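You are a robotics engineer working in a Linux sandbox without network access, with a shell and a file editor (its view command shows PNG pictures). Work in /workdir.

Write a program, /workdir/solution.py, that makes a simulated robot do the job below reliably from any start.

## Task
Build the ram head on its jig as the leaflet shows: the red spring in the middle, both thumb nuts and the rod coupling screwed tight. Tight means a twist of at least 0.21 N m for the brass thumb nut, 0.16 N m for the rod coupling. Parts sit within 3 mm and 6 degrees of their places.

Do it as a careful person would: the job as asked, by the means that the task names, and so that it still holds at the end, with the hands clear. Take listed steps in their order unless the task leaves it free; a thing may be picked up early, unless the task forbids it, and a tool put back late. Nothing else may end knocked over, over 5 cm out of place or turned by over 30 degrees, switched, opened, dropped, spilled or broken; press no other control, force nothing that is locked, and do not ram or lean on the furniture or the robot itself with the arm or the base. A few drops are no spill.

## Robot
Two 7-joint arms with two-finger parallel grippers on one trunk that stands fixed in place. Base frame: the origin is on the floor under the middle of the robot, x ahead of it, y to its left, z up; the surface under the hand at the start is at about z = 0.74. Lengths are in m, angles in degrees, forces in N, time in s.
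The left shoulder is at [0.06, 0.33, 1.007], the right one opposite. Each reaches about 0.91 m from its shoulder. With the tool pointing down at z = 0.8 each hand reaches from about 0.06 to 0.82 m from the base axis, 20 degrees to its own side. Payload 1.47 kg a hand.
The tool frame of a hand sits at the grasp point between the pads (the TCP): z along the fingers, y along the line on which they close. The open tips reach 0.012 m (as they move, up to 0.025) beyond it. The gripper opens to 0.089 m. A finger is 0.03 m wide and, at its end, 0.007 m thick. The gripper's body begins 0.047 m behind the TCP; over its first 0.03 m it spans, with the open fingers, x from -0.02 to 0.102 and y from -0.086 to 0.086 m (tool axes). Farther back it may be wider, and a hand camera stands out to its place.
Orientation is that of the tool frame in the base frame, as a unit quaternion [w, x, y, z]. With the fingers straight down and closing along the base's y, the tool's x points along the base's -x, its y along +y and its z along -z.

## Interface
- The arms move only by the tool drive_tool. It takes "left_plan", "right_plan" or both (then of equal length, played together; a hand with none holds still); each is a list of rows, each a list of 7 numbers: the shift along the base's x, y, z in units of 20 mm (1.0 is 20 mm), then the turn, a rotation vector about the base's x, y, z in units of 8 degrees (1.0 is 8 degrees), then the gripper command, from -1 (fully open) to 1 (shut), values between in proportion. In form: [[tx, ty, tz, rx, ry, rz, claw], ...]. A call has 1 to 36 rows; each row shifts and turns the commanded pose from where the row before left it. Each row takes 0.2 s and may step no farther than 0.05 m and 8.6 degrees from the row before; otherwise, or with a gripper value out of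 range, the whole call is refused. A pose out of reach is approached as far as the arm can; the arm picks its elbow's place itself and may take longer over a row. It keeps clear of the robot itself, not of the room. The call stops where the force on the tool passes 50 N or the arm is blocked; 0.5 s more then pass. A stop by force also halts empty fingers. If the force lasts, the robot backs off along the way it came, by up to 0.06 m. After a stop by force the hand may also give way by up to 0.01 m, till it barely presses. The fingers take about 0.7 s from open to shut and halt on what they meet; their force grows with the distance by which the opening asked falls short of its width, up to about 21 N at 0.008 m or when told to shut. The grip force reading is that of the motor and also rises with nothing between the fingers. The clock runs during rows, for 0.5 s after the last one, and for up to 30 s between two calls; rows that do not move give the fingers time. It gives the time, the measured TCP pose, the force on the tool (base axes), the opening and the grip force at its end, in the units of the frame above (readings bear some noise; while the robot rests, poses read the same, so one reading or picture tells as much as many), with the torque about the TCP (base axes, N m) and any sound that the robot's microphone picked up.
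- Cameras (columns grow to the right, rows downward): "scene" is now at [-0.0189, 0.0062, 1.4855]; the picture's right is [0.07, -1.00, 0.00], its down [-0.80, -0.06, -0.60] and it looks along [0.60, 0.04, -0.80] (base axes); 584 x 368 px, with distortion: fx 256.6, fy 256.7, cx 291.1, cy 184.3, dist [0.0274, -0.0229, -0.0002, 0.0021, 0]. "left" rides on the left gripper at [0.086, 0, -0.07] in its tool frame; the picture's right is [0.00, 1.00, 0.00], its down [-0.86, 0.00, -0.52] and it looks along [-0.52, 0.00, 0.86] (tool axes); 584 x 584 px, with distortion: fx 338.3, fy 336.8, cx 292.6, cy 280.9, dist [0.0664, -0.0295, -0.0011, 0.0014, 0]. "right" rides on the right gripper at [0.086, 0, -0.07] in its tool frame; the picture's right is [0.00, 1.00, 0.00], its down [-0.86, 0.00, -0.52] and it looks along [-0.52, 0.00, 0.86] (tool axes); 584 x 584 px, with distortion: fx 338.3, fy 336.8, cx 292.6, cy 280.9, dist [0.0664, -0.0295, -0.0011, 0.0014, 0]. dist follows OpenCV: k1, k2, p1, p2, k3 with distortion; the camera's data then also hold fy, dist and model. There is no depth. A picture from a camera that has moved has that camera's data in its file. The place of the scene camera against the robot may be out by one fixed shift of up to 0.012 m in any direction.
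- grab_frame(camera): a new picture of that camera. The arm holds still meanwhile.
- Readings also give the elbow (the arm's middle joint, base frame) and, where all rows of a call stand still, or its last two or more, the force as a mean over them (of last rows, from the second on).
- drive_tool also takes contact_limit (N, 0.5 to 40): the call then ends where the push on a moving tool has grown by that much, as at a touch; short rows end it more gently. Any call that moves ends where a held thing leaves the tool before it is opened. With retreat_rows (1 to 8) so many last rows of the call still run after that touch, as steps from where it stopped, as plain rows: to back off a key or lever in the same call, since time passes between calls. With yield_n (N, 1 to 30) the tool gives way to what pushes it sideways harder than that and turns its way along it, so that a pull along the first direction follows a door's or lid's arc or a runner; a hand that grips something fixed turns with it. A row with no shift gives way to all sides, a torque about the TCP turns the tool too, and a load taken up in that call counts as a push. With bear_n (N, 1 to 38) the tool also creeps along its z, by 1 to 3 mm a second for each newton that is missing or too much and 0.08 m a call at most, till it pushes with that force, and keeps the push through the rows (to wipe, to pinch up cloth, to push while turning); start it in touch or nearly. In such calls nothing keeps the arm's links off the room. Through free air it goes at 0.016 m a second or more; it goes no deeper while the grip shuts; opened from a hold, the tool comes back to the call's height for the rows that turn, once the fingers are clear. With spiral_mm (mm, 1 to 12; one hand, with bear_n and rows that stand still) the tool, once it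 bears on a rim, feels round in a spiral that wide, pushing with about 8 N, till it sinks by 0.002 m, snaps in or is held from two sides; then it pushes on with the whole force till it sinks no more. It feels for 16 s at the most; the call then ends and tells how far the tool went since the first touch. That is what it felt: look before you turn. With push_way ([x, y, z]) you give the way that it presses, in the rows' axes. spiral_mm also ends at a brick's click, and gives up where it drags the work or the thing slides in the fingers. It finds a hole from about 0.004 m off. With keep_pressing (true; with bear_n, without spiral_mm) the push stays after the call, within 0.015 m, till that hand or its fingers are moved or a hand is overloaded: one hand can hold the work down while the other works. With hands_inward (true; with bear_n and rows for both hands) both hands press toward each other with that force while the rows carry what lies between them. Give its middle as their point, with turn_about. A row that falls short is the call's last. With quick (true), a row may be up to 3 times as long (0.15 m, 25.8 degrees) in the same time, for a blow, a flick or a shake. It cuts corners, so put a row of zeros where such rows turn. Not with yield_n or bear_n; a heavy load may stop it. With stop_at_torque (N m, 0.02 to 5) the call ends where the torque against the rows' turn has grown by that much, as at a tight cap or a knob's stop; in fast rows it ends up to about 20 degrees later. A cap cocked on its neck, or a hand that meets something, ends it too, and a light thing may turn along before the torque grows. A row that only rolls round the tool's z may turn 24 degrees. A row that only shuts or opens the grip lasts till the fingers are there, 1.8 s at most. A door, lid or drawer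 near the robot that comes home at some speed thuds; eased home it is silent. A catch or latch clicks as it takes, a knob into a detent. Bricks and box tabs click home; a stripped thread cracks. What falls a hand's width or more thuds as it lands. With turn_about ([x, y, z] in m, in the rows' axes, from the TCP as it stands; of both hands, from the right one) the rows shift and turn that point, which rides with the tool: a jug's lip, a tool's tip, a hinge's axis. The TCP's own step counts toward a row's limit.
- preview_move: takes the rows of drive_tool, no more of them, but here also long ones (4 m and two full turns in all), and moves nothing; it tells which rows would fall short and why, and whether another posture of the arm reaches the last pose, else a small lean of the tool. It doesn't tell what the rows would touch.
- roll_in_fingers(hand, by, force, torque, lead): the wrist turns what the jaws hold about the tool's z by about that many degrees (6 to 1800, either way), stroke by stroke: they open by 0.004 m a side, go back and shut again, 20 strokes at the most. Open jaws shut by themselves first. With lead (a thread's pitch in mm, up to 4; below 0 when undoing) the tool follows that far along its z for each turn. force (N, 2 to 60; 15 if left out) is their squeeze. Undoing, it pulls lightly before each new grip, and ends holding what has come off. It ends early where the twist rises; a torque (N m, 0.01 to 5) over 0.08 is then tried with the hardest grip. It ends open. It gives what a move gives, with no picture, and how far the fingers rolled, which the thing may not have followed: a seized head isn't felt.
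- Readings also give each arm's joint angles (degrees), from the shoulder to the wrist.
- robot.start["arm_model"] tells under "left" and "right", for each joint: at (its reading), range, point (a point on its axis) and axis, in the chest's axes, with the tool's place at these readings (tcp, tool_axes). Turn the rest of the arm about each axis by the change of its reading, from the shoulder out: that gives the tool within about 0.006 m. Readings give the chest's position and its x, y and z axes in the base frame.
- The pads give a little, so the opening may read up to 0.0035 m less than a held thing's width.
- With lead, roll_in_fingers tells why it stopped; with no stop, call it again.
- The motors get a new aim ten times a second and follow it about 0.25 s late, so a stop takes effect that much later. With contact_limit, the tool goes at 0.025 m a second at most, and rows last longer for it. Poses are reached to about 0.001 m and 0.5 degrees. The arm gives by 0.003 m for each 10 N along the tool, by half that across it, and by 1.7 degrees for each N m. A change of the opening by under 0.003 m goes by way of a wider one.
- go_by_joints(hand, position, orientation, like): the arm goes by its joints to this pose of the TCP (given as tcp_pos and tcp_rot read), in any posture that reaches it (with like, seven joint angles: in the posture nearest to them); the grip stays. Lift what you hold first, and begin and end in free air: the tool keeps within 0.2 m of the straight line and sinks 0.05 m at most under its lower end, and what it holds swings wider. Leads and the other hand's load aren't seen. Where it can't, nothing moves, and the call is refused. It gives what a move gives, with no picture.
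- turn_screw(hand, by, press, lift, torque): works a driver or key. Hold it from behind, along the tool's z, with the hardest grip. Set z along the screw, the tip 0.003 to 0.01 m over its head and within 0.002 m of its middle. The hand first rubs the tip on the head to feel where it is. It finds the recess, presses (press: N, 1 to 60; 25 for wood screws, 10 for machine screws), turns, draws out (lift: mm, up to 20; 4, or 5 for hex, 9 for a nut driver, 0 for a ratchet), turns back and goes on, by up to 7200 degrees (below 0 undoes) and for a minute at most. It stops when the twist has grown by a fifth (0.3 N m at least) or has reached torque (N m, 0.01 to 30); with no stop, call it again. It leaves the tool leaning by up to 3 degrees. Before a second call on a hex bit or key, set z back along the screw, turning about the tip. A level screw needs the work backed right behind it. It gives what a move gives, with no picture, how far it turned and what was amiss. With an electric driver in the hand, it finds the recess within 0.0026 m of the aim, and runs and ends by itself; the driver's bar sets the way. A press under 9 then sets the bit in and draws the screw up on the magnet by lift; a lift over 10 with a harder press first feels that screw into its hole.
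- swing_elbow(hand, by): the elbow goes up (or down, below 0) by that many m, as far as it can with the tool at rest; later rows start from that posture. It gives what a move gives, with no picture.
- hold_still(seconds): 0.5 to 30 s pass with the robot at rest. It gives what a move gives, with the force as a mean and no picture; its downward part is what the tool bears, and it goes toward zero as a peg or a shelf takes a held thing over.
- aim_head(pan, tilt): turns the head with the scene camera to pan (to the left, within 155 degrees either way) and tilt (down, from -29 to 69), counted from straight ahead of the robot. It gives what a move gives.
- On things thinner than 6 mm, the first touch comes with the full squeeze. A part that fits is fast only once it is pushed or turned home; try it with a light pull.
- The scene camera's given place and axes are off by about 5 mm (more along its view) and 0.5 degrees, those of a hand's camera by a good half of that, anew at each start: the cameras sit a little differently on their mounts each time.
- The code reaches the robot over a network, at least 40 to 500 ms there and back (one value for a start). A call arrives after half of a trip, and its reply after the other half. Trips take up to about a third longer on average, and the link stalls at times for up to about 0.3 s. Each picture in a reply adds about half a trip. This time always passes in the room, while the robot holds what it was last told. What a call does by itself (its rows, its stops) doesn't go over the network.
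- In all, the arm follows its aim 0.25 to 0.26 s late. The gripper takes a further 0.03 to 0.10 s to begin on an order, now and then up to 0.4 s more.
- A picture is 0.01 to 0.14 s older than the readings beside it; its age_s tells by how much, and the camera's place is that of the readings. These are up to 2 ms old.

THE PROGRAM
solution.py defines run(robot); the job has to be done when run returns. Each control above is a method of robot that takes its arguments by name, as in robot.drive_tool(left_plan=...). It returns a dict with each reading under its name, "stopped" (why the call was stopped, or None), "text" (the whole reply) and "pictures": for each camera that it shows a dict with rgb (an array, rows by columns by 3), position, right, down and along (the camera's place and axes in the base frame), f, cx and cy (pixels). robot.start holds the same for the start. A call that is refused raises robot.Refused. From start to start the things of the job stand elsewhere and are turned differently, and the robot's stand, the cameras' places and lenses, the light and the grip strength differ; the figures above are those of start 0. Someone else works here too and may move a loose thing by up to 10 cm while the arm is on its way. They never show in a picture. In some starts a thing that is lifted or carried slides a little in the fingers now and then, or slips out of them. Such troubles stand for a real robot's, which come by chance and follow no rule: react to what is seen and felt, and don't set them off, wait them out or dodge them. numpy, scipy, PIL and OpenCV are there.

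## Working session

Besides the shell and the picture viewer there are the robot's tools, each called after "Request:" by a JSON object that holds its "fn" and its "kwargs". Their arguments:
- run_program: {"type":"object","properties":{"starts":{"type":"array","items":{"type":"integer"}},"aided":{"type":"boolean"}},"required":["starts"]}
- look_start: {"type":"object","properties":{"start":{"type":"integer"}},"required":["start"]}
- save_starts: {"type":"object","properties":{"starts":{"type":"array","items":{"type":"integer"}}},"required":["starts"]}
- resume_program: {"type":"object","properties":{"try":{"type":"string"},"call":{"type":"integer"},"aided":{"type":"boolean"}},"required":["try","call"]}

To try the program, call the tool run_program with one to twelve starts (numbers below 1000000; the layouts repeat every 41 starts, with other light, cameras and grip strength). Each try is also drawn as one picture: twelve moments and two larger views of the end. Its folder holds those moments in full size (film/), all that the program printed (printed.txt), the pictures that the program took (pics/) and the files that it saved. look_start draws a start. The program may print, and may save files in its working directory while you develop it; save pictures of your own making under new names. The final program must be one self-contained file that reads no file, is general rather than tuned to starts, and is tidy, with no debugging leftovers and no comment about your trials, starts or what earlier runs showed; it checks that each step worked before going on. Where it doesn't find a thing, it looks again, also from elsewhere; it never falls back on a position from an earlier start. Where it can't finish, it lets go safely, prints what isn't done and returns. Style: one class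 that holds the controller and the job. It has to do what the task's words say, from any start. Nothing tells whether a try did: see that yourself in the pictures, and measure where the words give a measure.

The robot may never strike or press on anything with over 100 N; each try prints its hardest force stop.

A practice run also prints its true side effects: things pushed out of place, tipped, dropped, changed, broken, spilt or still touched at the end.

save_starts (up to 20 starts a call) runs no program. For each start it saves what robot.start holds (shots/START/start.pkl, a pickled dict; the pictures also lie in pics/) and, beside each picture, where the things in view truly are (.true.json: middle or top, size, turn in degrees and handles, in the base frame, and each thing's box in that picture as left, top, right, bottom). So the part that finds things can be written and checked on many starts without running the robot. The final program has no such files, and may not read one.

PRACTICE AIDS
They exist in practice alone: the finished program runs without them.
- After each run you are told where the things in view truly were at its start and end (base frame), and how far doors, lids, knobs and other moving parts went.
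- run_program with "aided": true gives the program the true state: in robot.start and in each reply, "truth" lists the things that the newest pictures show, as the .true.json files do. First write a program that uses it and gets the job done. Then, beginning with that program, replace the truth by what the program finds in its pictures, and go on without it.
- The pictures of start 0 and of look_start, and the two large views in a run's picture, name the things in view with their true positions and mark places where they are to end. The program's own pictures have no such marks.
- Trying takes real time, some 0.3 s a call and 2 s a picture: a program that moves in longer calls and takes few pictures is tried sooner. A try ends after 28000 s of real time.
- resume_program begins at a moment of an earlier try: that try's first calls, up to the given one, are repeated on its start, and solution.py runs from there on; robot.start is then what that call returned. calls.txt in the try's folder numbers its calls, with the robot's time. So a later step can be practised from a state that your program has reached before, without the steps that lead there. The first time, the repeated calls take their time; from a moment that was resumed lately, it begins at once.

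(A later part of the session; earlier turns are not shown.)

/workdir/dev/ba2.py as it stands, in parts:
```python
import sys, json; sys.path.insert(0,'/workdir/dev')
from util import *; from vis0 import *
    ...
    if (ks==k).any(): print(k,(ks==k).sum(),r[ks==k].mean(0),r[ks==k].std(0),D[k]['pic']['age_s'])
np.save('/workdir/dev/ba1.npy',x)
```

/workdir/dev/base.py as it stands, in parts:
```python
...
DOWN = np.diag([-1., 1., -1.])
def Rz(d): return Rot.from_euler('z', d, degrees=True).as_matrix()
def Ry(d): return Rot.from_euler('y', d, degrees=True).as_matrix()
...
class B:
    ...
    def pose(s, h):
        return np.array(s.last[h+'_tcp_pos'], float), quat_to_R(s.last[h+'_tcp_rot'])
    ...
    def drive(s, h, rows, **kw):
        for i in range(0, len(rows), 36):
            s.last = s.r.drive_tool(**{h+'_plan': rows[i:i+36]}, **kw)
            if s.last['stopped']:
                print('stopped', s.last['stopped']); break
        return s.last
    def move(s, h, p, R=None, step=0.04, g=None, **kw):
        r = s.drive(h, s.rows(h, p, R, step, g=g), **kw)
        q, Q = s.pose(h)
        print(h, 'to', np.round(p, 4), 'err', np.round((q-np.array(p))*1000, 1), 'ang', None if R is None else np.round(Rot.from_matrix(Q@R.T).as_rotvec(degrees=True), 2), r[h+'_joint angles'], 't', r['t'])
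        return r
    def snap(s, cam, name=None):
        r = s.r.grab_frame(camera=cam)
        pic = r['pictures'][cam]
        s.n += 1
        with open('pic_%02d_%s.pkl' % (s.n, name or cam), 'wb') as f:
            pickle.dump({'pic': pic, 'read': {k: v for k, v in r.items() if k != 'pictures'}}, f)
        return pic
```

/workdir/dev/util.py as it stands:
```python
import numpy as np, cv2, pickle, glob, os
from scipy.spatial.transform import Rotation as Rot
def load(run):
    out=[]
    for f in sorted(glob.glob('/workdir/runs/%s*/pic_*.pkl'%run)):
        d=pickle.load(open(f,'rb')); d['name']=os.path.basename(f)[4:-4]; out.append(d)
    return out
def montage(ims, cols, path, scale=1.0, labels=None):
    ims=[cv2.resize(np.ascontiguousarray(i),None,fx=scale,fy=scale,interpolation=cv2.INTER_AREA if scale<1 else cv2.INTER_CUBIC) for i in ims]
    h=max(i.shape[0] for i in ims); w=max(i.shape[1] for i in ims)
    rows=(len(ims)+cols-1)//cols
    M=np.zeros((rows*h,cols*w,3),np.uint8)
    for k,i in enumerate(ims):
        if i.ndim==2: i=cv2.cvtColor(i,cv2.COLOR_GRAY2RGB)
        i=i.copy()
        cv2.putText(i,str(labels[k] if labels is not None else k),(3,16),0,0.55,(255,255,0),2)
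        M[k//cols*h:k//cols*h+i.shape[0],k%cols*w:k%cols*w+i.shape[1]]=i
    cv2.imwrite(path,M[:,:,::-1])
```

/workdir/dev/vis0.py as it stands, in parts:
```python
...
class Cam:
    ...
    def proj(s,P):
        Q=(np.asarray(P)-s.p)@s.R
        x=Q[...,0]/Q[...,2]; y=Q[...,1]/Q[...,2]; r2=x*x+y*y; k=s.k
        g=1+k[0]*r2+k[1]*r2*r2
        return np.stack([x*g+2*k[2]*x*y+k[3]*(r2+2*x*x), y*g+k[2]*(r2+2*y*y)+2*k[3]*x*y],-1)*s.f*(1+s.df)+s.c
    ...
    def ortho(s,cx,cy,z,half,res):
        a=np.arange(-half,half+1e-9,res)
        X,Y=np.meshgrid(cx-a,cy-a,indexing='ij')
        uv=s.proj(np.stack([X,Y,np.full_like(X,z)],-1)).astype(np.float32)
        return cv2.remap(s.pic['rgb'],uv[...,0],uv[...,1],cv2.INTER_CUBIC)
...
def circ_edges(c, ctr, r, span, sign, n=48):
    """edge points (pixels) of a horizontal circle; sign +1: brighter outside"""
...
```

```bash
cd /workdir; cat > dev/meas.py <<'EOF'
import sys, json; sys.path.insert(0,'/workdir/dev')
from util import *; from vis0 import *
np.set_printoptions(suppress=True,precision=4,linewidth=170)
x=np.load('/workdir/dev/ba1.npy')
D=load('004')[:34]+load('003')[:9]
cams=[Cam(d['pic'],x[:6] if 'right' in d['name'] else x[7:13]) for d in D]
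def mv(name,p,r,views,span=0.002,sign=0):
    p=np.array(p,float)
    for it in range(4):
        E=[]
        for k in views:
            c=cams[k]
            P,g=circ_edges(c,p,r,span*(1 if it<2 else 0.5),sign); E.append((c,c.ray(c.proj(P))))
        def res(v):
            out=[]
            for c,d in E:
                Q=c.p+d*((v[2]-c.p[2])/d[:,2:3]); out.append((np.hypot(Q[:,0]-v[0],Q[:,1]-v[1])-v[3])*1000)
            return np.concatenate(out)
        s=least_squares(res,[*p,r],loss='cauchy',f_scale=0.3,x_scale=1e-3); p=s.x[:3]; r=s.x[3]
    print(name,p,'r=%.2f'%(r*1000),'h=%.1f'%((p[2]-0.74)*1000),'med %.2f'%np.median(abs(s.fun)))
    return p,r
def side(k,p,half=0.04,res=0.0002):
    # vertical plane through the axis, facing the camera
    c=cams[k]; d=np.array(p[:2])-c.p[:2]; d/=np.linalg.norm(d); t=np.array([d[1],-d[0],0])
    a=np.arange(-half/2,half/2,res); z=np.arange(p[2]+half,p[2]-half,-res)
    P=np.array([p[0],p[1],0])+a[None,:,None]*t+z[:,None,None]*np.array([0,0,1.])
    uv=c.proj(P).astype(np.float32)
    im=cv2.remap(c.pic['rgb'],uv[...,0],uv[...,1],cv2.INTER_CUBIC)
    im=np.clip((im/255.)**0.7*300,0,255).astype(np.uint8)
    for i,zz in enumerate(z):
        h=round((zz-0.74)*1e4)
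        if h%100==0: im[i,:14]=(255,0,0); cv2.putText(im,str(h//10),(16,i+4),0,0.35,(255,255,0),1)
    for j,aa in enumerate(a):
        if round(aa*1e4)%50==0: im[-8:,j]=(255,0,0)
    return im
if __name__=='__main__':
    mv('punch head',[0.45,0.39,0.79],0.011,[29,30,31,32])
    mv('punch pin',[0.45,0.39,0.80],0.004,[29,30,31],0.0015)
    mv('spring',[0.5611,-0.2728,0.765],0.0095,[10,11,12,13,40,41],0.0015)
    p=cams[13].onz([234,166],0.752)[0]
    mv('nut',p,0.013,[10,11,12,13,40,41]); mv('nut hole',p,0.004,[10,11,12,13,40,41],sign=1)
    p2=cams[13].onz([372,206],0.776)[0]
    mv('sleeve',p2,0.008,[10,11,12,13,40,41]); mv('sleeve hole',p2,0.0045,[10,11,12,13,40,41],0.0015,sign=1)
    p3=cams[14].onz([368,206],0.772)[0]
    p3,_=mv('coupling top',p3,0.010,[10,11,14,40,41],0.003)
    mv('coupling sh',[*p3[:2],0.76],0.013,[10,11,14,40,41],0.002)
    mv('plate',[0.732,0.213,0.746],0.076,[25,26,27,28],0.003,-1)
    mv('plate h1',[0.794,0.213,0.746],0.0047,[25,26,27,28],0.002,1)
    mv('plate h2',[0.670,0.212,0.746],0.0047,[25,26,27,28],0.002,1)
    mv('boss',[0.732,0.213,0.768],0.013,[25,26,27,28],0.002)
    mv('guide',[0.6097,-0.0297,0.792],0.076,[0,1,2,3,4,5,6,7],0.003)
    mv('stud R',[0.6097,-0.092,0.845],0.004,[2,4,5,6,39],0.003)
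    mv('stud L',[0.6097,0.0325,0.845],0.004,[2,3,5,6,7,39],0.003)
    ims=[side(9,[0.488,-0.004,0.77]),side(32,[0.45,0.39,0.77]),side(9,[0.6097,-0.092,0.825]),side(9,[0.6097,0.0325,0.825]),side(41,[*p3[:2],0.76]),side(41,[*p[:2],0.76]),side(41,[*p2[:2],0.76]),side(39,[0.732,0.213,0.76])]
    montage(ims,8,'/workdir/pics/m1.png',1.0)
EOF
python3 dev/meas.py
```

```text
punch head [0.4496 0.3895 0.7897] r=10.71 h=49.7 med 0.26
punch pin [0.4496 0.3894 0.8002] r=2.88 h=60.2 med 0.31
spring [ 0.5612 -0.2727  0.766 ] r=9.84 h=26.0 med 0.11
nut [ 0.6449 -0.269   0.7569] r=12.98 h=16.9 med 0.12
nut hole [ 0.645  -0.269   0.7573] r=4.90 h=17.3 med 0.12
sleeve [ 0.6212 -0.3472  0.7766] r=8.70 h=36.6 med 0.22
sleeve hole [ 0.621  -0.347   0.7766] r=4.70 h=36.6 med 0.26
coupling top [ 0.7398 -0.3836  0.7749] r=10.76 h=34.9 med 0.21
coupling sh [ 0.7403 -0.384   0.7588] r=14.94 h=18.8 med 0.19
plate [0.7322 0.2126 0.7479] r=75.79 h=7.9 med 0.28
plate h1 [0.7939 0.213  0.7477] r=4.98 h=7.7 med 0.24
plate h2 [0.6702 0.2121 0.7482] r=5.30 h=8.2 med 0.22
boss [0.7321 0.2123 0.7696] r=13.24 h=29.6 med 0.16
guide [ 0.6094 -0.0295  0.7931] r=75.48 h=53.1 med 0.31
stud R [ 0.6093 -0.0913  0.8501] r=3.05 h=110.1 med 0.21
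stud L [0.6095 0.0322 0.8499] r=3.02 h=109.9 med 0.27
```

View /workdir/pics/m1.png

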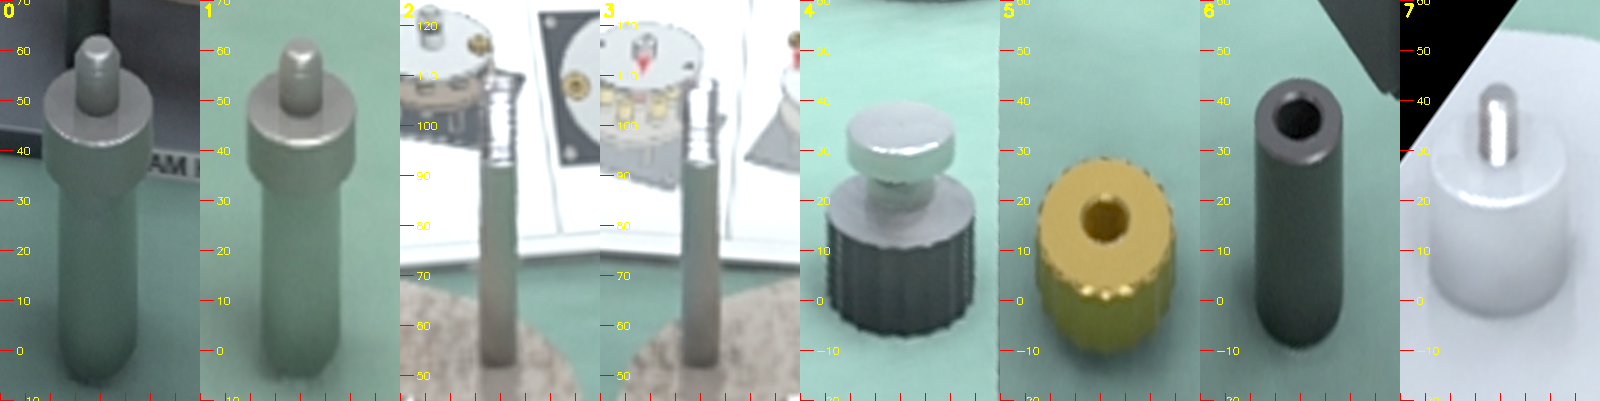

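```bash
cd /workdir
cat > dev/ex3.py <<'EOF'
def run(robot):
    b = B(robot)
    h = 'left'
    def st(tag, p=None):
        r = b.last
        print(tag, 't', r['t'], r[h+'_tcp_pos'], r[h+'_tcp_rot'], 'F', r[h+'_force'], 'gap', r[h+'_finger_gap'], r[h+'_finger_force'], r['stopped'])
    def z(n=1, g=None):
        if g is not None: b.grip[h] = g
        return b.drive(h, [[0,0,0,0,0,0,b.grip[h]]]*n)
    R = Rz(90) @ DOWN
    P = np.array([0.4498, 0.3897, 0.87])
    b.move(h, P, R); st('a')
    for i in range(3): z(); st('zero')
    b.last = robot.hold_still(seconds=1); st('hold')
    for i in range(3):
        b.move(h, P, R); st('corr')
    for i in range(4):
        b.drive(h, [[0.025,0,0,0,0,0,-1]]); st('+0.5mm')
    for i in range(4):
        b.drive(h, [[-0.025,0,0,0,0,0,-1]]); st('-0.5mm')
    for g in (-0.5, 0, 0.5, 1, 0.2):
        z(1, g); st('g %.1f' % g)
    r = robot.preview_move(left_plan=[[25,0,0,0,0,0,0.2],[0,0,1,0,0,0,0.2]]); print(r)
    r = robot.preview_move(left_plan=[[5,0,0,0,0,20,0.2],[0,0,1,0,0,20,0.2]]); print(r)
    r = robot.preview_move(left_plan=[[5,0,0,0,0,2,0.2]]); print(r)
    b.move(h, [P[0], P[1], 0.84], R); b.snap(h)
    b.move(h, [P[0], P[1], 0.7995], R, contact_limit=5); st('down'); b.snap(h)
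    z(1, 1); st('shut'); b.snap(h)
    b.move(h, [P[0], P[1], 0.95], R); st('up'); b.snap(h)
    b.move(h, [0.5, 0.05, 0.95], Rz(0) @ DOWN)
    b.move('right', [0.5, -0.12, 1.0], Rz(90) @ Ry(-40) @ DOWN @ Rz(180) if False else Rz(-90) @ Ry(70) @ DOWN); b.snap('right')
    b.move(h, [0.5, 0.05, 0.95], Rz(90) @ DOWN); b.snap('right')
    b.move('right', [0.4, -0.3, 1.0], Rz(-90) @ DOWN)
    T = np.array([0.6097, -0.0296, 0.862])
    b.move(h, T + [0, 0, 0.06], R); b.move(h, T, R); b.move(h, T, R); st('above'); b.snap(h)
    r = b.move(h, T + [0, 0, -0.06], R, contact_limit=4); st('in'); print(r['text']); b.snap(h)
    z(1, 0.3); st('open')
    b.move(h, T + [0, 0, 0.02], R); b.snap(h)
EOF
cat dev/base.py dev/ex3.py > solution.py
```

```text
(no output)
```

Request:
{"fn": "run_program", "kwargs": {"starts": [0], "aided": true}}

```text
start 0: the program ran to its end; ended at 63 s after 47 calls; force stops 0; side effects: none; picture: runs/005_start0/film.png
truly, at the start (base frame, m): ram punch middle [0.378, 0.167, 0.77], turned 39.0 degrees; red spring middle [0.48, -0.247, 0.752], turned -73.0 degrees; ram punch middle [0.76, 0.34, 0.77], turned -134.0 degrees; yellow spring middle [0.419, -0.339, 0.752], turned -77.0 degrees; ram punch middle [0.35, 0.078, 0.77], turned -73.0 degrees; yellow spring middle [0.62, -0.168, 0.752], turned -89.0 degrees; ram punch middle [0.573, -0.152, 0.77], turned -156.0 degrees; yellow spring middle [0.501, -0.153, 0.752], turned -85.0 degrees; ram punch middle [0.45, 0.39, 0.77], turned -47.0 degrees; yellow spring middle [0.492, -0.323, 0.752], turned -111.0 degrees; ram punch middle [0.488, -0.004, 0.77], turned 3.0 degrees; yellow spring middle [0.489, -0.098, 0.752], turned -97.0 degrees; ram punch middle [0.65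, 0.424, 0.77], turned -135.0 degrees; yellow spring middle [0.562, -0.273, 0.752], turned 54.0 degrees; ram back plate middle [0.732, 0.213, 0.76], turned -179.0 degrees; spacer sleeve middle [0.553, -0.44, 0.758], turned -83.0 degrees
truly, at the end (base frame, m): ram punch middle [0.378, 0.167, 0.77], turned 39.0 degrees; red spring middle [0.48, -0.247, 0.752], turned -73.0 degrees; ram punch middle [0.76, 0.34, 0.77], turned -134.0 degrees; yellow spring middle [0.419, -0.339, 0.752], turned -77.0 degrees; ram punch middle [0.35, 0.078, 0.77], turned -73.0 degrees; yellow spring middle [0.62, -0.168, 0.752], turned -89.0 degrees; ram punch middle [0.573, -0.152, 0.77], turned -156.0 degrees; yellow spring middle [0.501, -0.153, 0.752], turned -85.0 degrees; ram punch middle [0.61, -0.03, 0.783], turned -48.0 degrees; yellow spring middle [0.492, -0.323, 0.752], turned -111.0 degrees; ram punch middle [0.488, -0.004, 0.77], turned 3.0 degrees; yellow spring middle [0.489, -0.098, 0.752], turned -97.0 degrees; ram punch middle [0.65, 0.424, 0.77], turned -135.0 degrees; yellow spring middle [0.562, -0.273, 0.752], turned 54.0 degrees; ram back plate middle [0.732, 0.213, 0.76], turned -179.0 degrees; spacer sleeve middle [0.553, -0.44, 0.758], turned -83.0 degrees
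05 0.95] err [-1.2 -0.2  0.1] ang [ 0.    0.   -0.32] [91.2, 23.0, -67.0, 106.1, 23.1, 66.3, -74.1] t 48.3
right to [ 0.4 -0.3  1. ] err [0.7 1.7 1. ] ang [ 0.41 -0.08 -0.16] [7.1, -26.3, -1.7, 136.5, -0.4, 69.7, -84.1] t 51.6
left to [ 0.6097 -0.0296  0.922 ] err [ 1.   1.5 -0.8] ang [-0.08 -0.08  0.16] [61.0, 50.5, -50.3, 64.9, 37.2, 79.7, -74.0] t 53.3
left to [ 0.6097 -0.0296  0.862 ] err [-0.3 -1.1  1.2] ang [-0.   -0.16  0.16] [61.9, 52.9, -47.7, 70.5, 38.2, 72.3, -75.1] t 54.5
left to [ 0.6097 -0.0296  0.862 ] err [-0.7  0.6 -1.3] ang [ 0.16 -0.    0.08] [61.9, 52.9, -47.7, 70.8, 38.2, 72.0, -75.2] t 55.6
above t 55.6 [0.609, -0.029, 0.8607] [-0.001, 0.708, -0.707, -0.001] F [-0.1, 0.3, -1.3] gap 0.0217 20.9 None
stopped stopped in row 2 (left hand): the force on the tool changed by as much as was asked; the commanded pose now lies on the row's line, as far along as the tool got
left to [ 0.6097 -0.0296  0.802 ] err [ 0.6  0.6 15.3] ang [ 0.16 -0.    0.08] [61.9, 56.3, -46.7, 72.6, 40.8, 67.7, -76.6] t 59.1
in t 59.1 [0.6103, -0.029, 0.8173] [-0.001, 0.708, -0.707, -0.001] F [0.2, -0.1, 0.6] gap 0.0217 21.1 stopped in row 2 (left hand): the force on the tool changed by as much as was asked; the commanded pose now lies on the row's line, as far along as the tool got
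t: 59.1
left_tcp_pos: [0.6103, -0.029, 0.8173]
left_tcp_rot: [-0.001, 0.708, -0.707, -0.001]
left_force: [0.2, -0.1, 0.6]
left_wrist_torque: [0.01, 0.02, 0.01]
left_finger_gap: 0.0217
left_finger_force: 21.1
left_joint angles: [61.9, 56.3, -46.7, 72.6, 40.8, 67.7, -76.6]
left_elbow: [0.2161, 0.1134, 1.1407]
right_tcp_pos: [0.3995, -0.298, 1.0006]
right_tcp_rot: [-0.003, 0.708, 0.707, 0.001]
right_force: [0.5, 0.0, 0.0]
right_wrist_torque: [0.02, -0.02, -0.02]
right_finger_gap: 0.0891
right_finger_force: 0.0
right_joint angles: [7.1, -26.4, -1.6, 136.5, -0.4, 69.9, -84.0]
right_elbow: [-0.0226, -0.3409, 1.2916]
left joints allow a turn about the tool's z of: [120.0, -260.0]
chest position: [0.0, 0.0002, 1.007]
chest axes: [[1.0, 0.0, 0.0], [0.0, 1.0, 0.0], [0.0, 0.0, 1.0]]
head pan, tilt: [4.3, 53.2]
stopped in row 2 (left hand): the force on the tool changed by as much as was asked; the commanded pose now lies on the row's line, as far along as the tool got
open t 61.0 [0.6103, -0.03, 0.8172] [0.001, -0.705, 0.71, 0.001] F [-0.5, 0.3, -0.2] gap 0.031 0.0 None
left to [ 0.6097 -0.0296  0.882 ] err [-1.5 -0.4 -1. ] ang [-0.24  0.08  0.16] [61.4, 51.4, -47.5, 69.4, 37.0, 74.2, -74.4] t 62.4
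```

```bash
cd /workdir; cat runs/005_start0/printed.txt | cut -c1-420 | head -48; python3 - <<'EOF'
import sys; sys.path.insert(0,'/workdir/dev')
from util import *
D=load('005')
montage([d['pic']['rgb'] for d in D],3,'/workdir/pics/m1.png',0.85,[d['name'] for d in D])
EOF
```

```text
left to [0.4498 0.3897 0.87  ] err [-0.3 -0.2 -0.8] ang [0.24 0.08 0.  ] [57.1, -14.0, -65.1, 140.6, -17.8, 47.0, -84.9] t 3.3
a t 3.3 [0.4495, 0.3895, 0.8692] [0.001, -0.707, 0.707, 0.002] F [-0.6, -0.2, 0.4] gap 0.0886 0.1 None
zero t 4.4 [0.4493, 0.3894, 0.8689] [0.001, -0.707, 0.707, 0.002] F [0.1, 0.4, 0.1] gap 0.0886 0.1 None
zero t 5.4 [0.4494, 0.3895, 0.869] [0.001, -0.707, 0.707, 0.002] F [0.3, 0.2, -0.2] gap 0.0886 0.1 None
zero t 6.4 [0.4493, 0.3895, 0.8689] [0.001, -0.707, 0.707, 0.002] F [-0.4, -0.6, -0.6] gap 0.0886 0.0 None
hold t 8.3 [0.4493, 0.3895, 0.8689] [0.001, -0.707, 0.707, 0.002] F [-0.5, 0.6, 0.6] gap 0.0886 0.0 None
left to [0.4498 0.3897 0.87  ] err [ 0.1 -0.2  0.2] ang [-0.32  0.    0.  ] [57.2, -14.3, -65.3, 140.4, -17.5, 47.1, -85.4] t 9.4
corr t 9.4 [0.4499, 0.3895, 0.8702] [0.002, 0.707, -0.707, 0.002] F [0.1, -0.2, 0.3] gap 0.0886 0.1 None
left to [0.4498 0.3897 0.87  ] err [ 0.2 -0.3  0.2] ang [ 0.32 -0.   -0.08] [57.0, -14.1, -64.9, 140.4, -17.9, 47.1, -84.9] t 10.5
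corr t 10.5 [0.45, 0.3894, 0.8702] [0.002, -0.707, 0.708, 0.002] F [0.4, 0.1, 0.0] gap 0.0886 0.0 None
left to [0.4498 0.3897 0.87  ] err [0.2 0.5 0.3] ang [-0.32  0.    0.  ] [57.1, -14.3, -65.4, 140.4, -17.4, 47.1, -85.5] t 11.6
corr t 11.6 [0.45, 0.3902, 0.8703] [-0.002, -0.707, 0.707, -0.002] F [0.6, 0.4, -0.3] gap 0.0886 0.1 None
+0.5mm t 12.6 [0.4513, 0.3904, 0.8702] [-0.002, -0.707, 0.707, -0.002] F [0.9, 0.9, 0.0] gap 0.0886 0.0 None
+0.5mm t 13.8 [0.4513, 0.3904, 0.8703] [-0.001, -0.707, 0.707, -0.001] F [-0.1, -0.2, -0.2] gap 0.0886 0.0 None
+0.5mm t 14.8 [0.4519, 0.3903, 0.8704] [-0.002, -0.707, 0.707, -0.002] F [0.4, -0.4, 0.2] gap 0.0886 0.2 None
+0.5mm t 15.9 [0.4518, 0.3904, 0.8704] [-0.001, -0.707, 0.707, -0.001] F [0.6, -0.1, -0.3] gap 0.0886 0.0 None
-0.5mm t 17.0 [0.4512, 0.3904, 0.8701] [-0.001, -0.707, 0.707, -0.001] F [0.6, -0.2, 0.4] gap 0.0886 0.0 None
-0.5mm t 18.1 [0.4512, 0.3902, 0.8702] [-0.001, -0.707, 0.707, -0.001] F [-0.2, -0.4, 0.7] gap 0.0886 0.0 None
-0.5mm t 19.1 [0.4512, 0.3902, 0.8702] [-0.001, -0.707, 0.707, -0.001] F [0.3, 0.3, -0.4] gap 0.0886 0.0 None
-0.5mm t 20.2 [0.45, 0.3911, 0.8703] [-0.001, -0.706, 0.708, -0.001] F [-0.2, -0.1, -0.5] gap 0.0886 0.1 None
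g -0.5 t 21.6 [0.45, 0.3911, 0.8703] [-0.001, -0.707, 0.707, -0.001] F [-0.5, -0.2, 0.0] gap 0.067 0.0 None
g 0.0 t 23.1 [0.45, 0.3911, 0.8703] [-0.001, -0.707, 0.707, -0.001] F [-0.2, -0.4, -0.4] gap 0.0447 0.1 None
g 0.5 t 24.4 [0.45, 0.3911, 0.8703] [-0.001, -0.707, 0.707, -0.001] F [1.0, 0.5, 0.1] gap 0.0221 0.1 None
g 1.0 t 25.6 [0.45, 0.3911, 0.8703] [-0.001, -0.707, 0.707, -0.001] F [-0.2, -0.2, 0.0] gap 0.0 17.4 None
g 0.2 t 27.1 [0.45, 0.3911, 0.8703] [-0.001, -0.707, 0.707, -0.001] F [-0.2, 1.3, -0.2] gap 0.0359 0.0 None
{'stopped': None, 'text': 'left hand would fall short: row 1, 2 (row 1: the arm is stretched; short by 0.176 m and 0.0 degrees; no clear posture reaches the last pose from here)', 'left hand would fall short': 'row 1, 2 (row 1: the arm is stretched; short by 0.176 m and 0.0 degrees; no clear posture reaches the last pose from here)', 'truth': [{'name': 'ram punch', 'centre': [0.378, 0.167, 0.77], 'size': [0.022, 0.02
{'stopped': None, 'text': 'every row is in reach', 'every row is in reach': '', 'truth': [{'name': 'ram punch', 'centre': [0.378, 0.167, 0.77], 'size': [0.022, 0.022, 0.06], 'yaw': 39.0, 'tilt': 0, 'foot_top_z': [0.74, 0.8]}, {'name': 'red spring', 'centre': [0.48, -0.247, 0.752], 'size': [0.02, 0.019, 0.025], 'yaw': -73.0, 'tilt': 0, 'foot_top_z': [0.74, 0.765]}, {'name': 'ram punch', 'centre': [0.76, 0.34, 0.77], '
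{'stopped': None, 'text': 'every row is in reach', 'every row is in reach': '', 'truth': [{'name': 'ram punch', 'centre': [0.378, 0.167, 0.77], 'size': [0.022, 0.022, 0.06], 'yaw': 39.0, 'tilt': 0, 'foot_top_z': [0.74, 0.8]}, {'name': 'red spring', 'centre': [0.48, -0.247, 0.752], 'size': [0.02, 0.019, 0.025], 'yaw': -73.0, 'tilt': 0, 'foot_top_z': [0.74, 0.765]}, {'name': 'ram punch', 'centre': [0.76, 0.34, 0.77], '
left to [0.4498 0.3897 0.84  ] err [ 0.9 -0.5  0.8] ang [-0.24  0.08 -0.16] [64.6, -7.6, -73.6, 142.3, -11.0, 40.5, -90.5] t 29.4
left to [0.4498 0.3897 0.7995] err [-1.3  0.9 -0.4] ang [ 0.32 -0.32  0.  ] [61.5, 10.1, -68.7, 144.4, 17.2, 32.6, -111.4] t 32.5
down t 32.5 [0.4485, 0.3906, 0.7991] [0.004, -0.707, 0.707, 0.0] F [-0.2, 0.4, 0.5] gap 0.0359 0.1 None
shut t 34.4 [0.4485, 0.3906, 0.7993] [0.004, -0.707, 0.707, 0.0] F [0.1, 0.5, 0.5] gap 0.0217 20.7 None
left to [0.4498 0.3897 0.95  ] err [-1.8  0.3 -0.3] ang [-0.16  0.16  0.  ] [50.7, -23.9, -54.3, 133.1, -21.4, 63.3, -81.1] t 36.9
up t 36.9 [0.448, 0.39, 0.9497] [-0.002, -0.707, 0.707, 0.0] F [-0.7, 0.4, -1.2] gap 0.0217 20.6 None
left to [0.5  0.05 0.95] err [ 1.8  0.2 -0.8] ang [-0.11  0.11  0.34] [78.2, 16.5, -50.8, 106.1, 14.3, 64.0, -157.6] t 40.9
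right to [ 0.5  -0.12  1.  ] err [ 0.3 -1.1 -1.1] ang [-0.1   0.05 -0.07] [16.0, 4.0, -17.3, 127.2, 74.8, 78.5, -129.7] t 44.6
left to [0.5  0.05 0.95] err [-1.2 -0.2  0.1] ang [ 0.    0.   -0.32] [91.2, 23.0, -67.0, 106.1, 23.1, 66.3, -74.1] t 48.3
right to [ 0.4 -0.3  1. ] err [0.7 1.7 1. ] ang [ 0.41 -0.08 -0.16] [7.1, -26.3, -1.7, 136.5, -0.4, 69.7, -84.1] t 51.6
left to [ 0.6097 -0.0296  0.922 ] err [ 1.   1.5 -0.8] ang [-0.08 -0.08  0.16] [61.0, 50.5, -50.3, 64.9, 37.2, 79.7, -74.0] t 53.3
left to [ 0.6097 -0.0296  0.862 ] err [-0.3 -1.1  1.2] ang [-0.   -0.16  0.16] [61.9, 52.9, -47.7, 70.5, 38.2, 72.3, -75.1] t 54.5
left to [ 0.6097 -0.0296  0.862 ] err [-0.7  0.6 -1.3] ang [ 0.16 -0.    0.08] [61.9, 52.9, -47.7, 70.8, 38.2, 72.0, -75.2] t 55.6
above t 55.6 [0.609, -0.029, 0.8607] [-0.001, 0.708, -0.707, -0.001] F [-0.1, 0.3, -1.3] gap 0.0217 20.9 None
stopped stopped in row 2 (left hand): the force on the tool changed by as much as was asked; the commanded pose now lies on the row's line, as far along as the tool got
left to [ 0.6097 -0.0296  0.802 ] err [ 0.6  0.6 15.3] ang [ 0.16 -0.    0.08] [61.9, 56.3, -46.7, 72.6, 40.8, 67.7, -76.6] t 59.1
in t 59.1 [0.6103, -0.029, 0.8173] [-0.001, 0.708, -0.707, -0.001] F [0.2, -0.1, 0.6] gap 0.0217 21.1 stopped in row 2 (left hand): the force on the tool changed by as much as was asked; the commanded pose now lies on the row's line, as far along as the tool got
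t: 59.1
left_tcp_pos: [0.6103, -0.029, 0.8173]
left_tcp_rot: [-0.001, 0.708, -0.707, -0.001]
```

View /workdir/pics/m1.png

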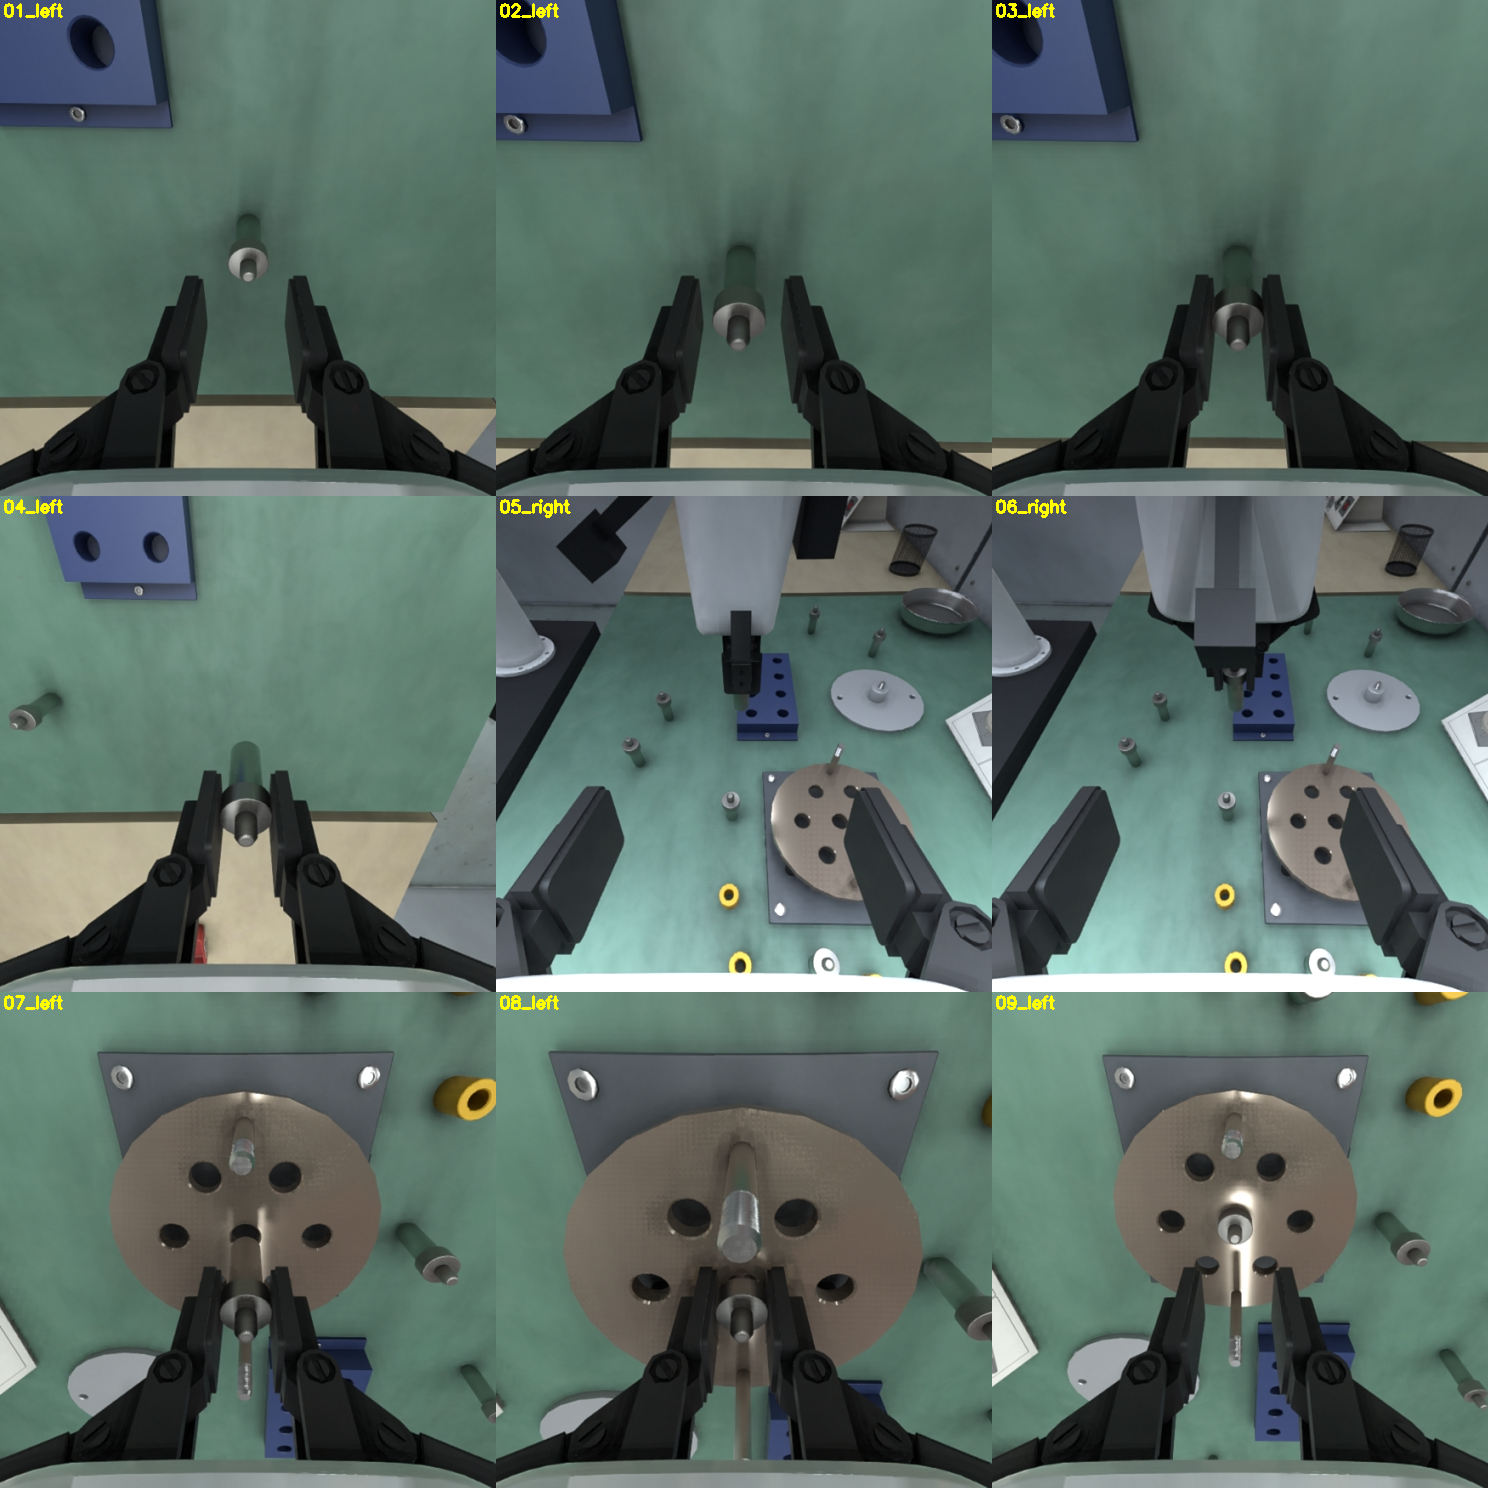

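```bash
cd /workdir
cat > dev/lay.py <<'EOF'
import sys, json; sys.path.insert(0,'/workdir/dev')
from util import *; from vis0 import *
ims=[]
for s in range(20):
    d=pickle.load(open('/workdir/shots/%d/start.pkl'%s,'rb'))
    best=None
    for cam in ('right','left','scene'):
        c=Cam(d['pictures'][cam]); res=0.002
        o=np.log(c.ortho(0.65,0,0.792,0.3,res).mean(-1).astype(np.float32)+10)
        for yaw in range(-30,30,2):
            T=np.zeros((65,65),np.float32)
            for k in range(7):
                a=np.radians(yaw+60*k); r=0.0415*(k<6)
                cv2.circle(T,(int(16*(32-r*np.sin(a)/res)),int(16*(32-r*np.cos(a)/res))),68,-1,-1,cv2.LINE_8,4)
            m=cv2.matchTemplate(o,cv2.GaussianBlur(T,(0,0),0.8),cv2.TM_CCOEFF_NORMED); a,b=np.unravel_index(m.argmax(),m.shape)
            if best is None or m.max()>best[0]: best=(round(float(m.max()),2),cam,round(0.95-(a+32)*res,3),round(0.3-(b+32)*res,3),yaw)
    x,y=best[2:4]
    th=json.load(open('/workdir/shots/%d/pics/000_scene.true.json'%s))['things']
    far=sorted([(round(min(np.hypot(t['centre'][0]-0.06,abs(t['centre'][1])-0.33),9),3),t['name'][:9],*t['centre'][:2]) for t in th])[-2:]
    print(s,best,'dL %.3f dR %.3f'%(np.hypot(x-.06,y-.33),np.hypot(x-.06,y+.33)),[tuple(map(str,f)) for f in far])
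    c=Cam(d['pictures']['scene'])
    ims.append(c.ortho(x,y,0.74,0.7,0.003)[100:350])
montage(ims[:12],3,'/workdir/pics/m1.png',1.0)
EOF
python3 dev/lay.py
```

```text
0 (0.8, 'right', np.float64(0.608), np.float64(-0.034), 0) dL 0.658 dR 0.623 [('0.682', 'ram back ', '0.732', '0.213'), ('0.7', 'ram punch', '0.76', '0.34')]
1 (0.83, 'scene', np.float64(0.626), np.float64(-0.086), 0) dL 0.702 dR 0.616 [('0.72', 'yellow sp', '0.741', '-0.097'), ('0.75', 'ram punch', '0.751', '-0.038')]
2 (0.75, 'scene', np.float64(0.702), np.float64(0.06), 0) dL 0.696 dR 0.751 [('0.76', 'ram back ', '0.818', '0.275'), ('0.781', 'yellow sp', '0.795', '-0.065')]
3 (0.82, 'right', np.float64(0.606), np.float64(-0.034), 0) dL 0.656 dR 0.621 [('0.712', 'ram punch', '0.725', '0.077'), ('0.724', 'spacer sl', '0.716', '-0.023')]
4 (0.74, 'scene', np.float64(0.654), np.float64(-0.088), 0) dL 0.726 dR 0.641 [('0.795', 'ram punch', '0.799', '-0.036'), ('0.815', 'ram back ', '0.87', '0.239')]
5 (0.79, 'right', np.float64(0.654), np.float64(0.072), 0) dL 0.648 dR 0.717 [('0.755', 'ram punch', '0.813', '0.381'), ('0.757', 'yellow sp', '0.788', '-0.123')]
6 (0.79, 'right', np.float64(0.606), np.float64(0.066), 0) dL 0.606 dR 0.674 [('0.715', 'ram punch', '0.75', '0.143'), ('0.779', 'yellow sp', '0.77', '0.009')]
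7 (0.8, 'right', np.float64(0.714), np.float64(-0.078), 0) dL 0.771 dR 0.701 [('0.723', 'ram punch', '0.783', '0.317'), ('0.751', 'ram back ', '0.793', '0.166')]
8 (0.8, 'right', np.float64(0.662), np.float64(-0.082), 0) dL 0.729 dR 0.651 [('0.742', 'ram back ', '0.774', '0.127'), ('0.822', 'ram punch', '0.845', '-0.086')]
9 (0.81, 'right', np.float64(0.608), np.float64(-0.082), 0) dL 0.686 dR 0.602 [('0.696', 'ram punch', '0.723', '-0.119'), ('0.731', 'ram punch', '0.72', '0.015')]
10 (0.79, 'scene', np.float64(0.614), np.float64(0.012), 0) dL 0.639 dR 0.651 [('0.744', 'ram back ', '0.804', '0.337'), ('0.745', 'ram punch', '0.772', '0.11')]
11 (0.78, 'scene', np.float64(0.668), np.float64(-0.128), 0) dL 0.761 dR 0.641 [('0.749', 'ram punch', '0.799', '0.207'), ('0.757', 'yellow sp', '0.796', '-0.154')]
12 (0.81, 'right', np.float64(0.61), np.float64(-0.132), 0) dL 0.718 dR 0.585 [('0.744', 'spacer sl', '0.772', '-0.115'), ('0.785', 'ram punch', '0.775', '-0.007')]
13 (0.82, 'right', np.float64(0.608), np.float64(-0.128), 0) dL 0.714 dR 0.584 [('0.695', 'ram back ', '0.736', '0.167'), ('0.761', 'ram punch', '0.75', '-0.008')]
14 (0.75, 'scene', np.float64(0.596), np.float64(-0.026), 0) dL 0.643 dR 0.616 [('0.68', 'ram punch', '0.71', '0.13'), ('0.731', 'spacer sl', '0.725', '-0.026')]
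15 (0.79, 'right', np.float64(0.606), np.float64(-0.08), 0) dL 0.683 dR 0.601 [('0.659', 'ram punch', '0.718', '0.29'), ('0.665', 'ram back ', '0.698', '0.143')]
16 (0.79, 'right', np.float64(0.664), np.float64(0.068), 0) dL 0.658 dR 0.723 [('0.682', 'yellow sp', '0.725', '-0.178'), ('0.703', 'ram punch', '0.754', '0.439')]
17 (0.8, 'right', np.float64(0.662), np.float64(-0.08), 0) dL 0.728 dR 0.652 [('0.714', 'ram back ', '0.769', '0.246'), ('0.778', 'ram punch', '0.786', '-0.05')]
18 (0.8, 'right', np.float64(0.612), np.float64(-0.13), 0) dL 0.719 dR 0.587 [('0.614', 'ram punch', '0.672', '0.28'), ('0.698', 'ram back ', '0.714', '0.087')]
19 (0.79, 'scene', np.float64(0.598), np.float64(-0.02), 0) dL 0.642 dR 0.621 [('0.746', 'ram punch', '0.741', '-0.026'), ('0.783', 'spacer sl', '0.79', '0.046')]
```

View /workdir/pics/m1.png

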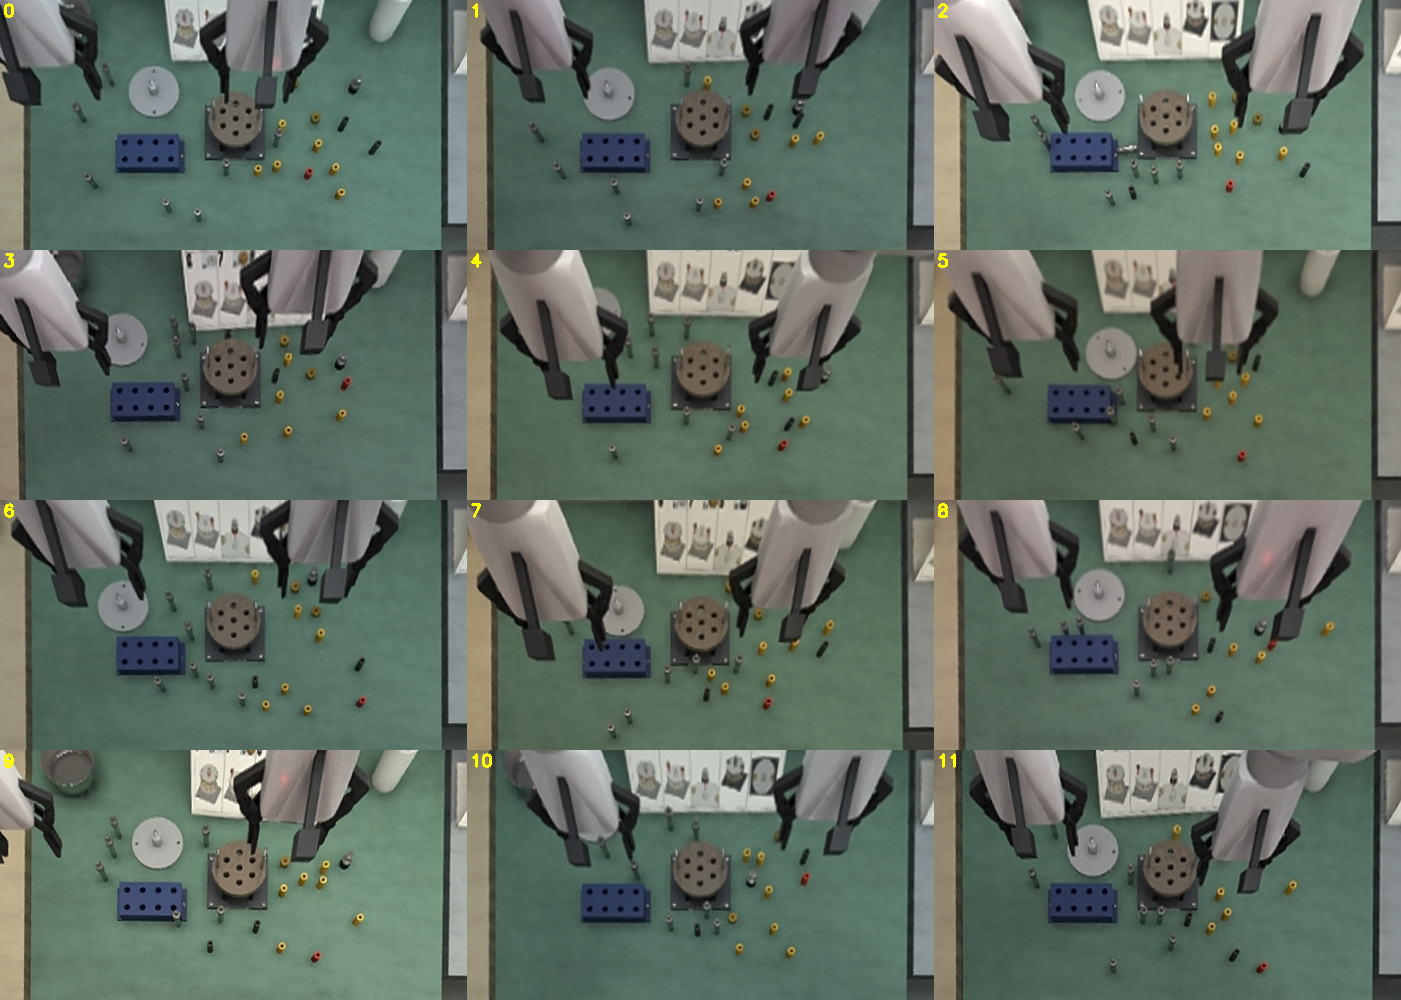

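```bash
cd /workdir
cat > dev/ex4.py <<'EOF'
def run(robot):
    b = B(robot)
    yawof = {'left': 0., 'right': 0.}; tiltof = dict(yawof)
    def go(h, p, yaw, tilt):
        p0, _ = b.pose(h); y0, t0 = yawof[h], tiltof[h]
        n = int(np.ceil(max(np.linalg.norm(np.array(p) - p0) / 0.045, np.hypot(yaw - y0, tilt - t0) / 8.3, 1)))
        rows = []; pp, RR = b.pose(h)
        for i in range(1, n + 1):
            s = i / n
            q = p0 + s * (np.array(p) - p0); Q = Rz(y0 + s * (yaw - y0)) @ Ry(t0 + s * (tilt - t0)) @ DOWN
            rows += b.rows(h, q, Q, step=0.05, ang=8.55, p0=pp, R0=RR); pp, RR = q, Q
        b.drive(h, rows + [[0, 0, 0, 0, 0, 0, b.grip[h]]]); yawof[h], tiltof[h] = yaw, tilt
        q, Q = b.pose(h)
        print(h, np.round(p, 3), round(yaw), tilt, 'err', np.round((q - pp) * 1000, 1), b.last[h + '_joint angles'], b.last['t'])
    def camgo(h, cam, yaw, tilt):
        R = Rz(yaw) @ Ry(tilt) @ DOWN
        go(h, np.array(cam) - R @ np.array([0.086, 0, -0.07]), yaw, tilt)
        return b.snap(h)
    J = JIG[min(JIG, key=lambda k: np.abs(np.array(k) - np.r_[robot.start['truth'][0]['centre'][:2], robot.start['truth'][1]['centre'][:2]]).sum())]
    go('left', [0.33, 0.45, 1.05], 90, 0)
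    for h, s in (('right', -1), ('left', 1)):
        go(h, [0.4, s * 0.35, 1.05], s * 90, 0)
        for x, y, t in [(0.58, 0.47, 5), (0.58, 0.28, 5), (0.58, 0.09, 5), (0.70, 0.09, 35), (0.70, 0.28, 35), (0.70, 0.47, 35)]:
            camgo(h, [x, s * y, 1.08], s * 180, t)
        S = np.array([0.06, s * 0.33]); d = np.array(J) - S; az = np.degrees(np.arctan2(d[1], d[0])); u = d / np.linalg.norm(d)
        for psi, tilt, hgt, pull in [(260, 0, 0.2, 0.07), (180, 30, 0.2, 0.02), (100, 0, 0.2, 0.07), (35, 0, 0.19, 0.06)]:
            yaw = az + s * psi
            R = Rz(yaw) @ Ry(tilt) @ DOWN
            al = R @ np.array([-0.38, 0, 0.925])
            cam = np.r_[np.array(J) - u * pull, 0.792] + al * hgt / al[2]
            camgo(h, cam, yaw, tilt)
        go(h, [0.33, s * 0.45, 1.05], s * 90, 0)
EOF
python3 - <<'EOF'
import json,subprocess,re
out=subprocess.run(['python3','/workdir/dev/lay.py'],capture_output=True,text=True).stdout
J={}
for l in out.splitlines():
    s=int(l.split()[0]); x,y=map(float,re.findall(r'float64\(([-\d.]+)\)',l)[:2])
    th=json.load(open('/workdir/shots/%d/pics/000_scene.true.json'%s))['things']
    J[tuple(th[0]['centre'][:2]+th[1]['centre'][:2])]=(x,y)
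open('/workdir/dev/jigs.py','w').write('JIG = %r\n'%J)
EOF
cat dev/base.py dev/jigs.py dev/ex4.py > solution.py
```

```text
(no output)
```

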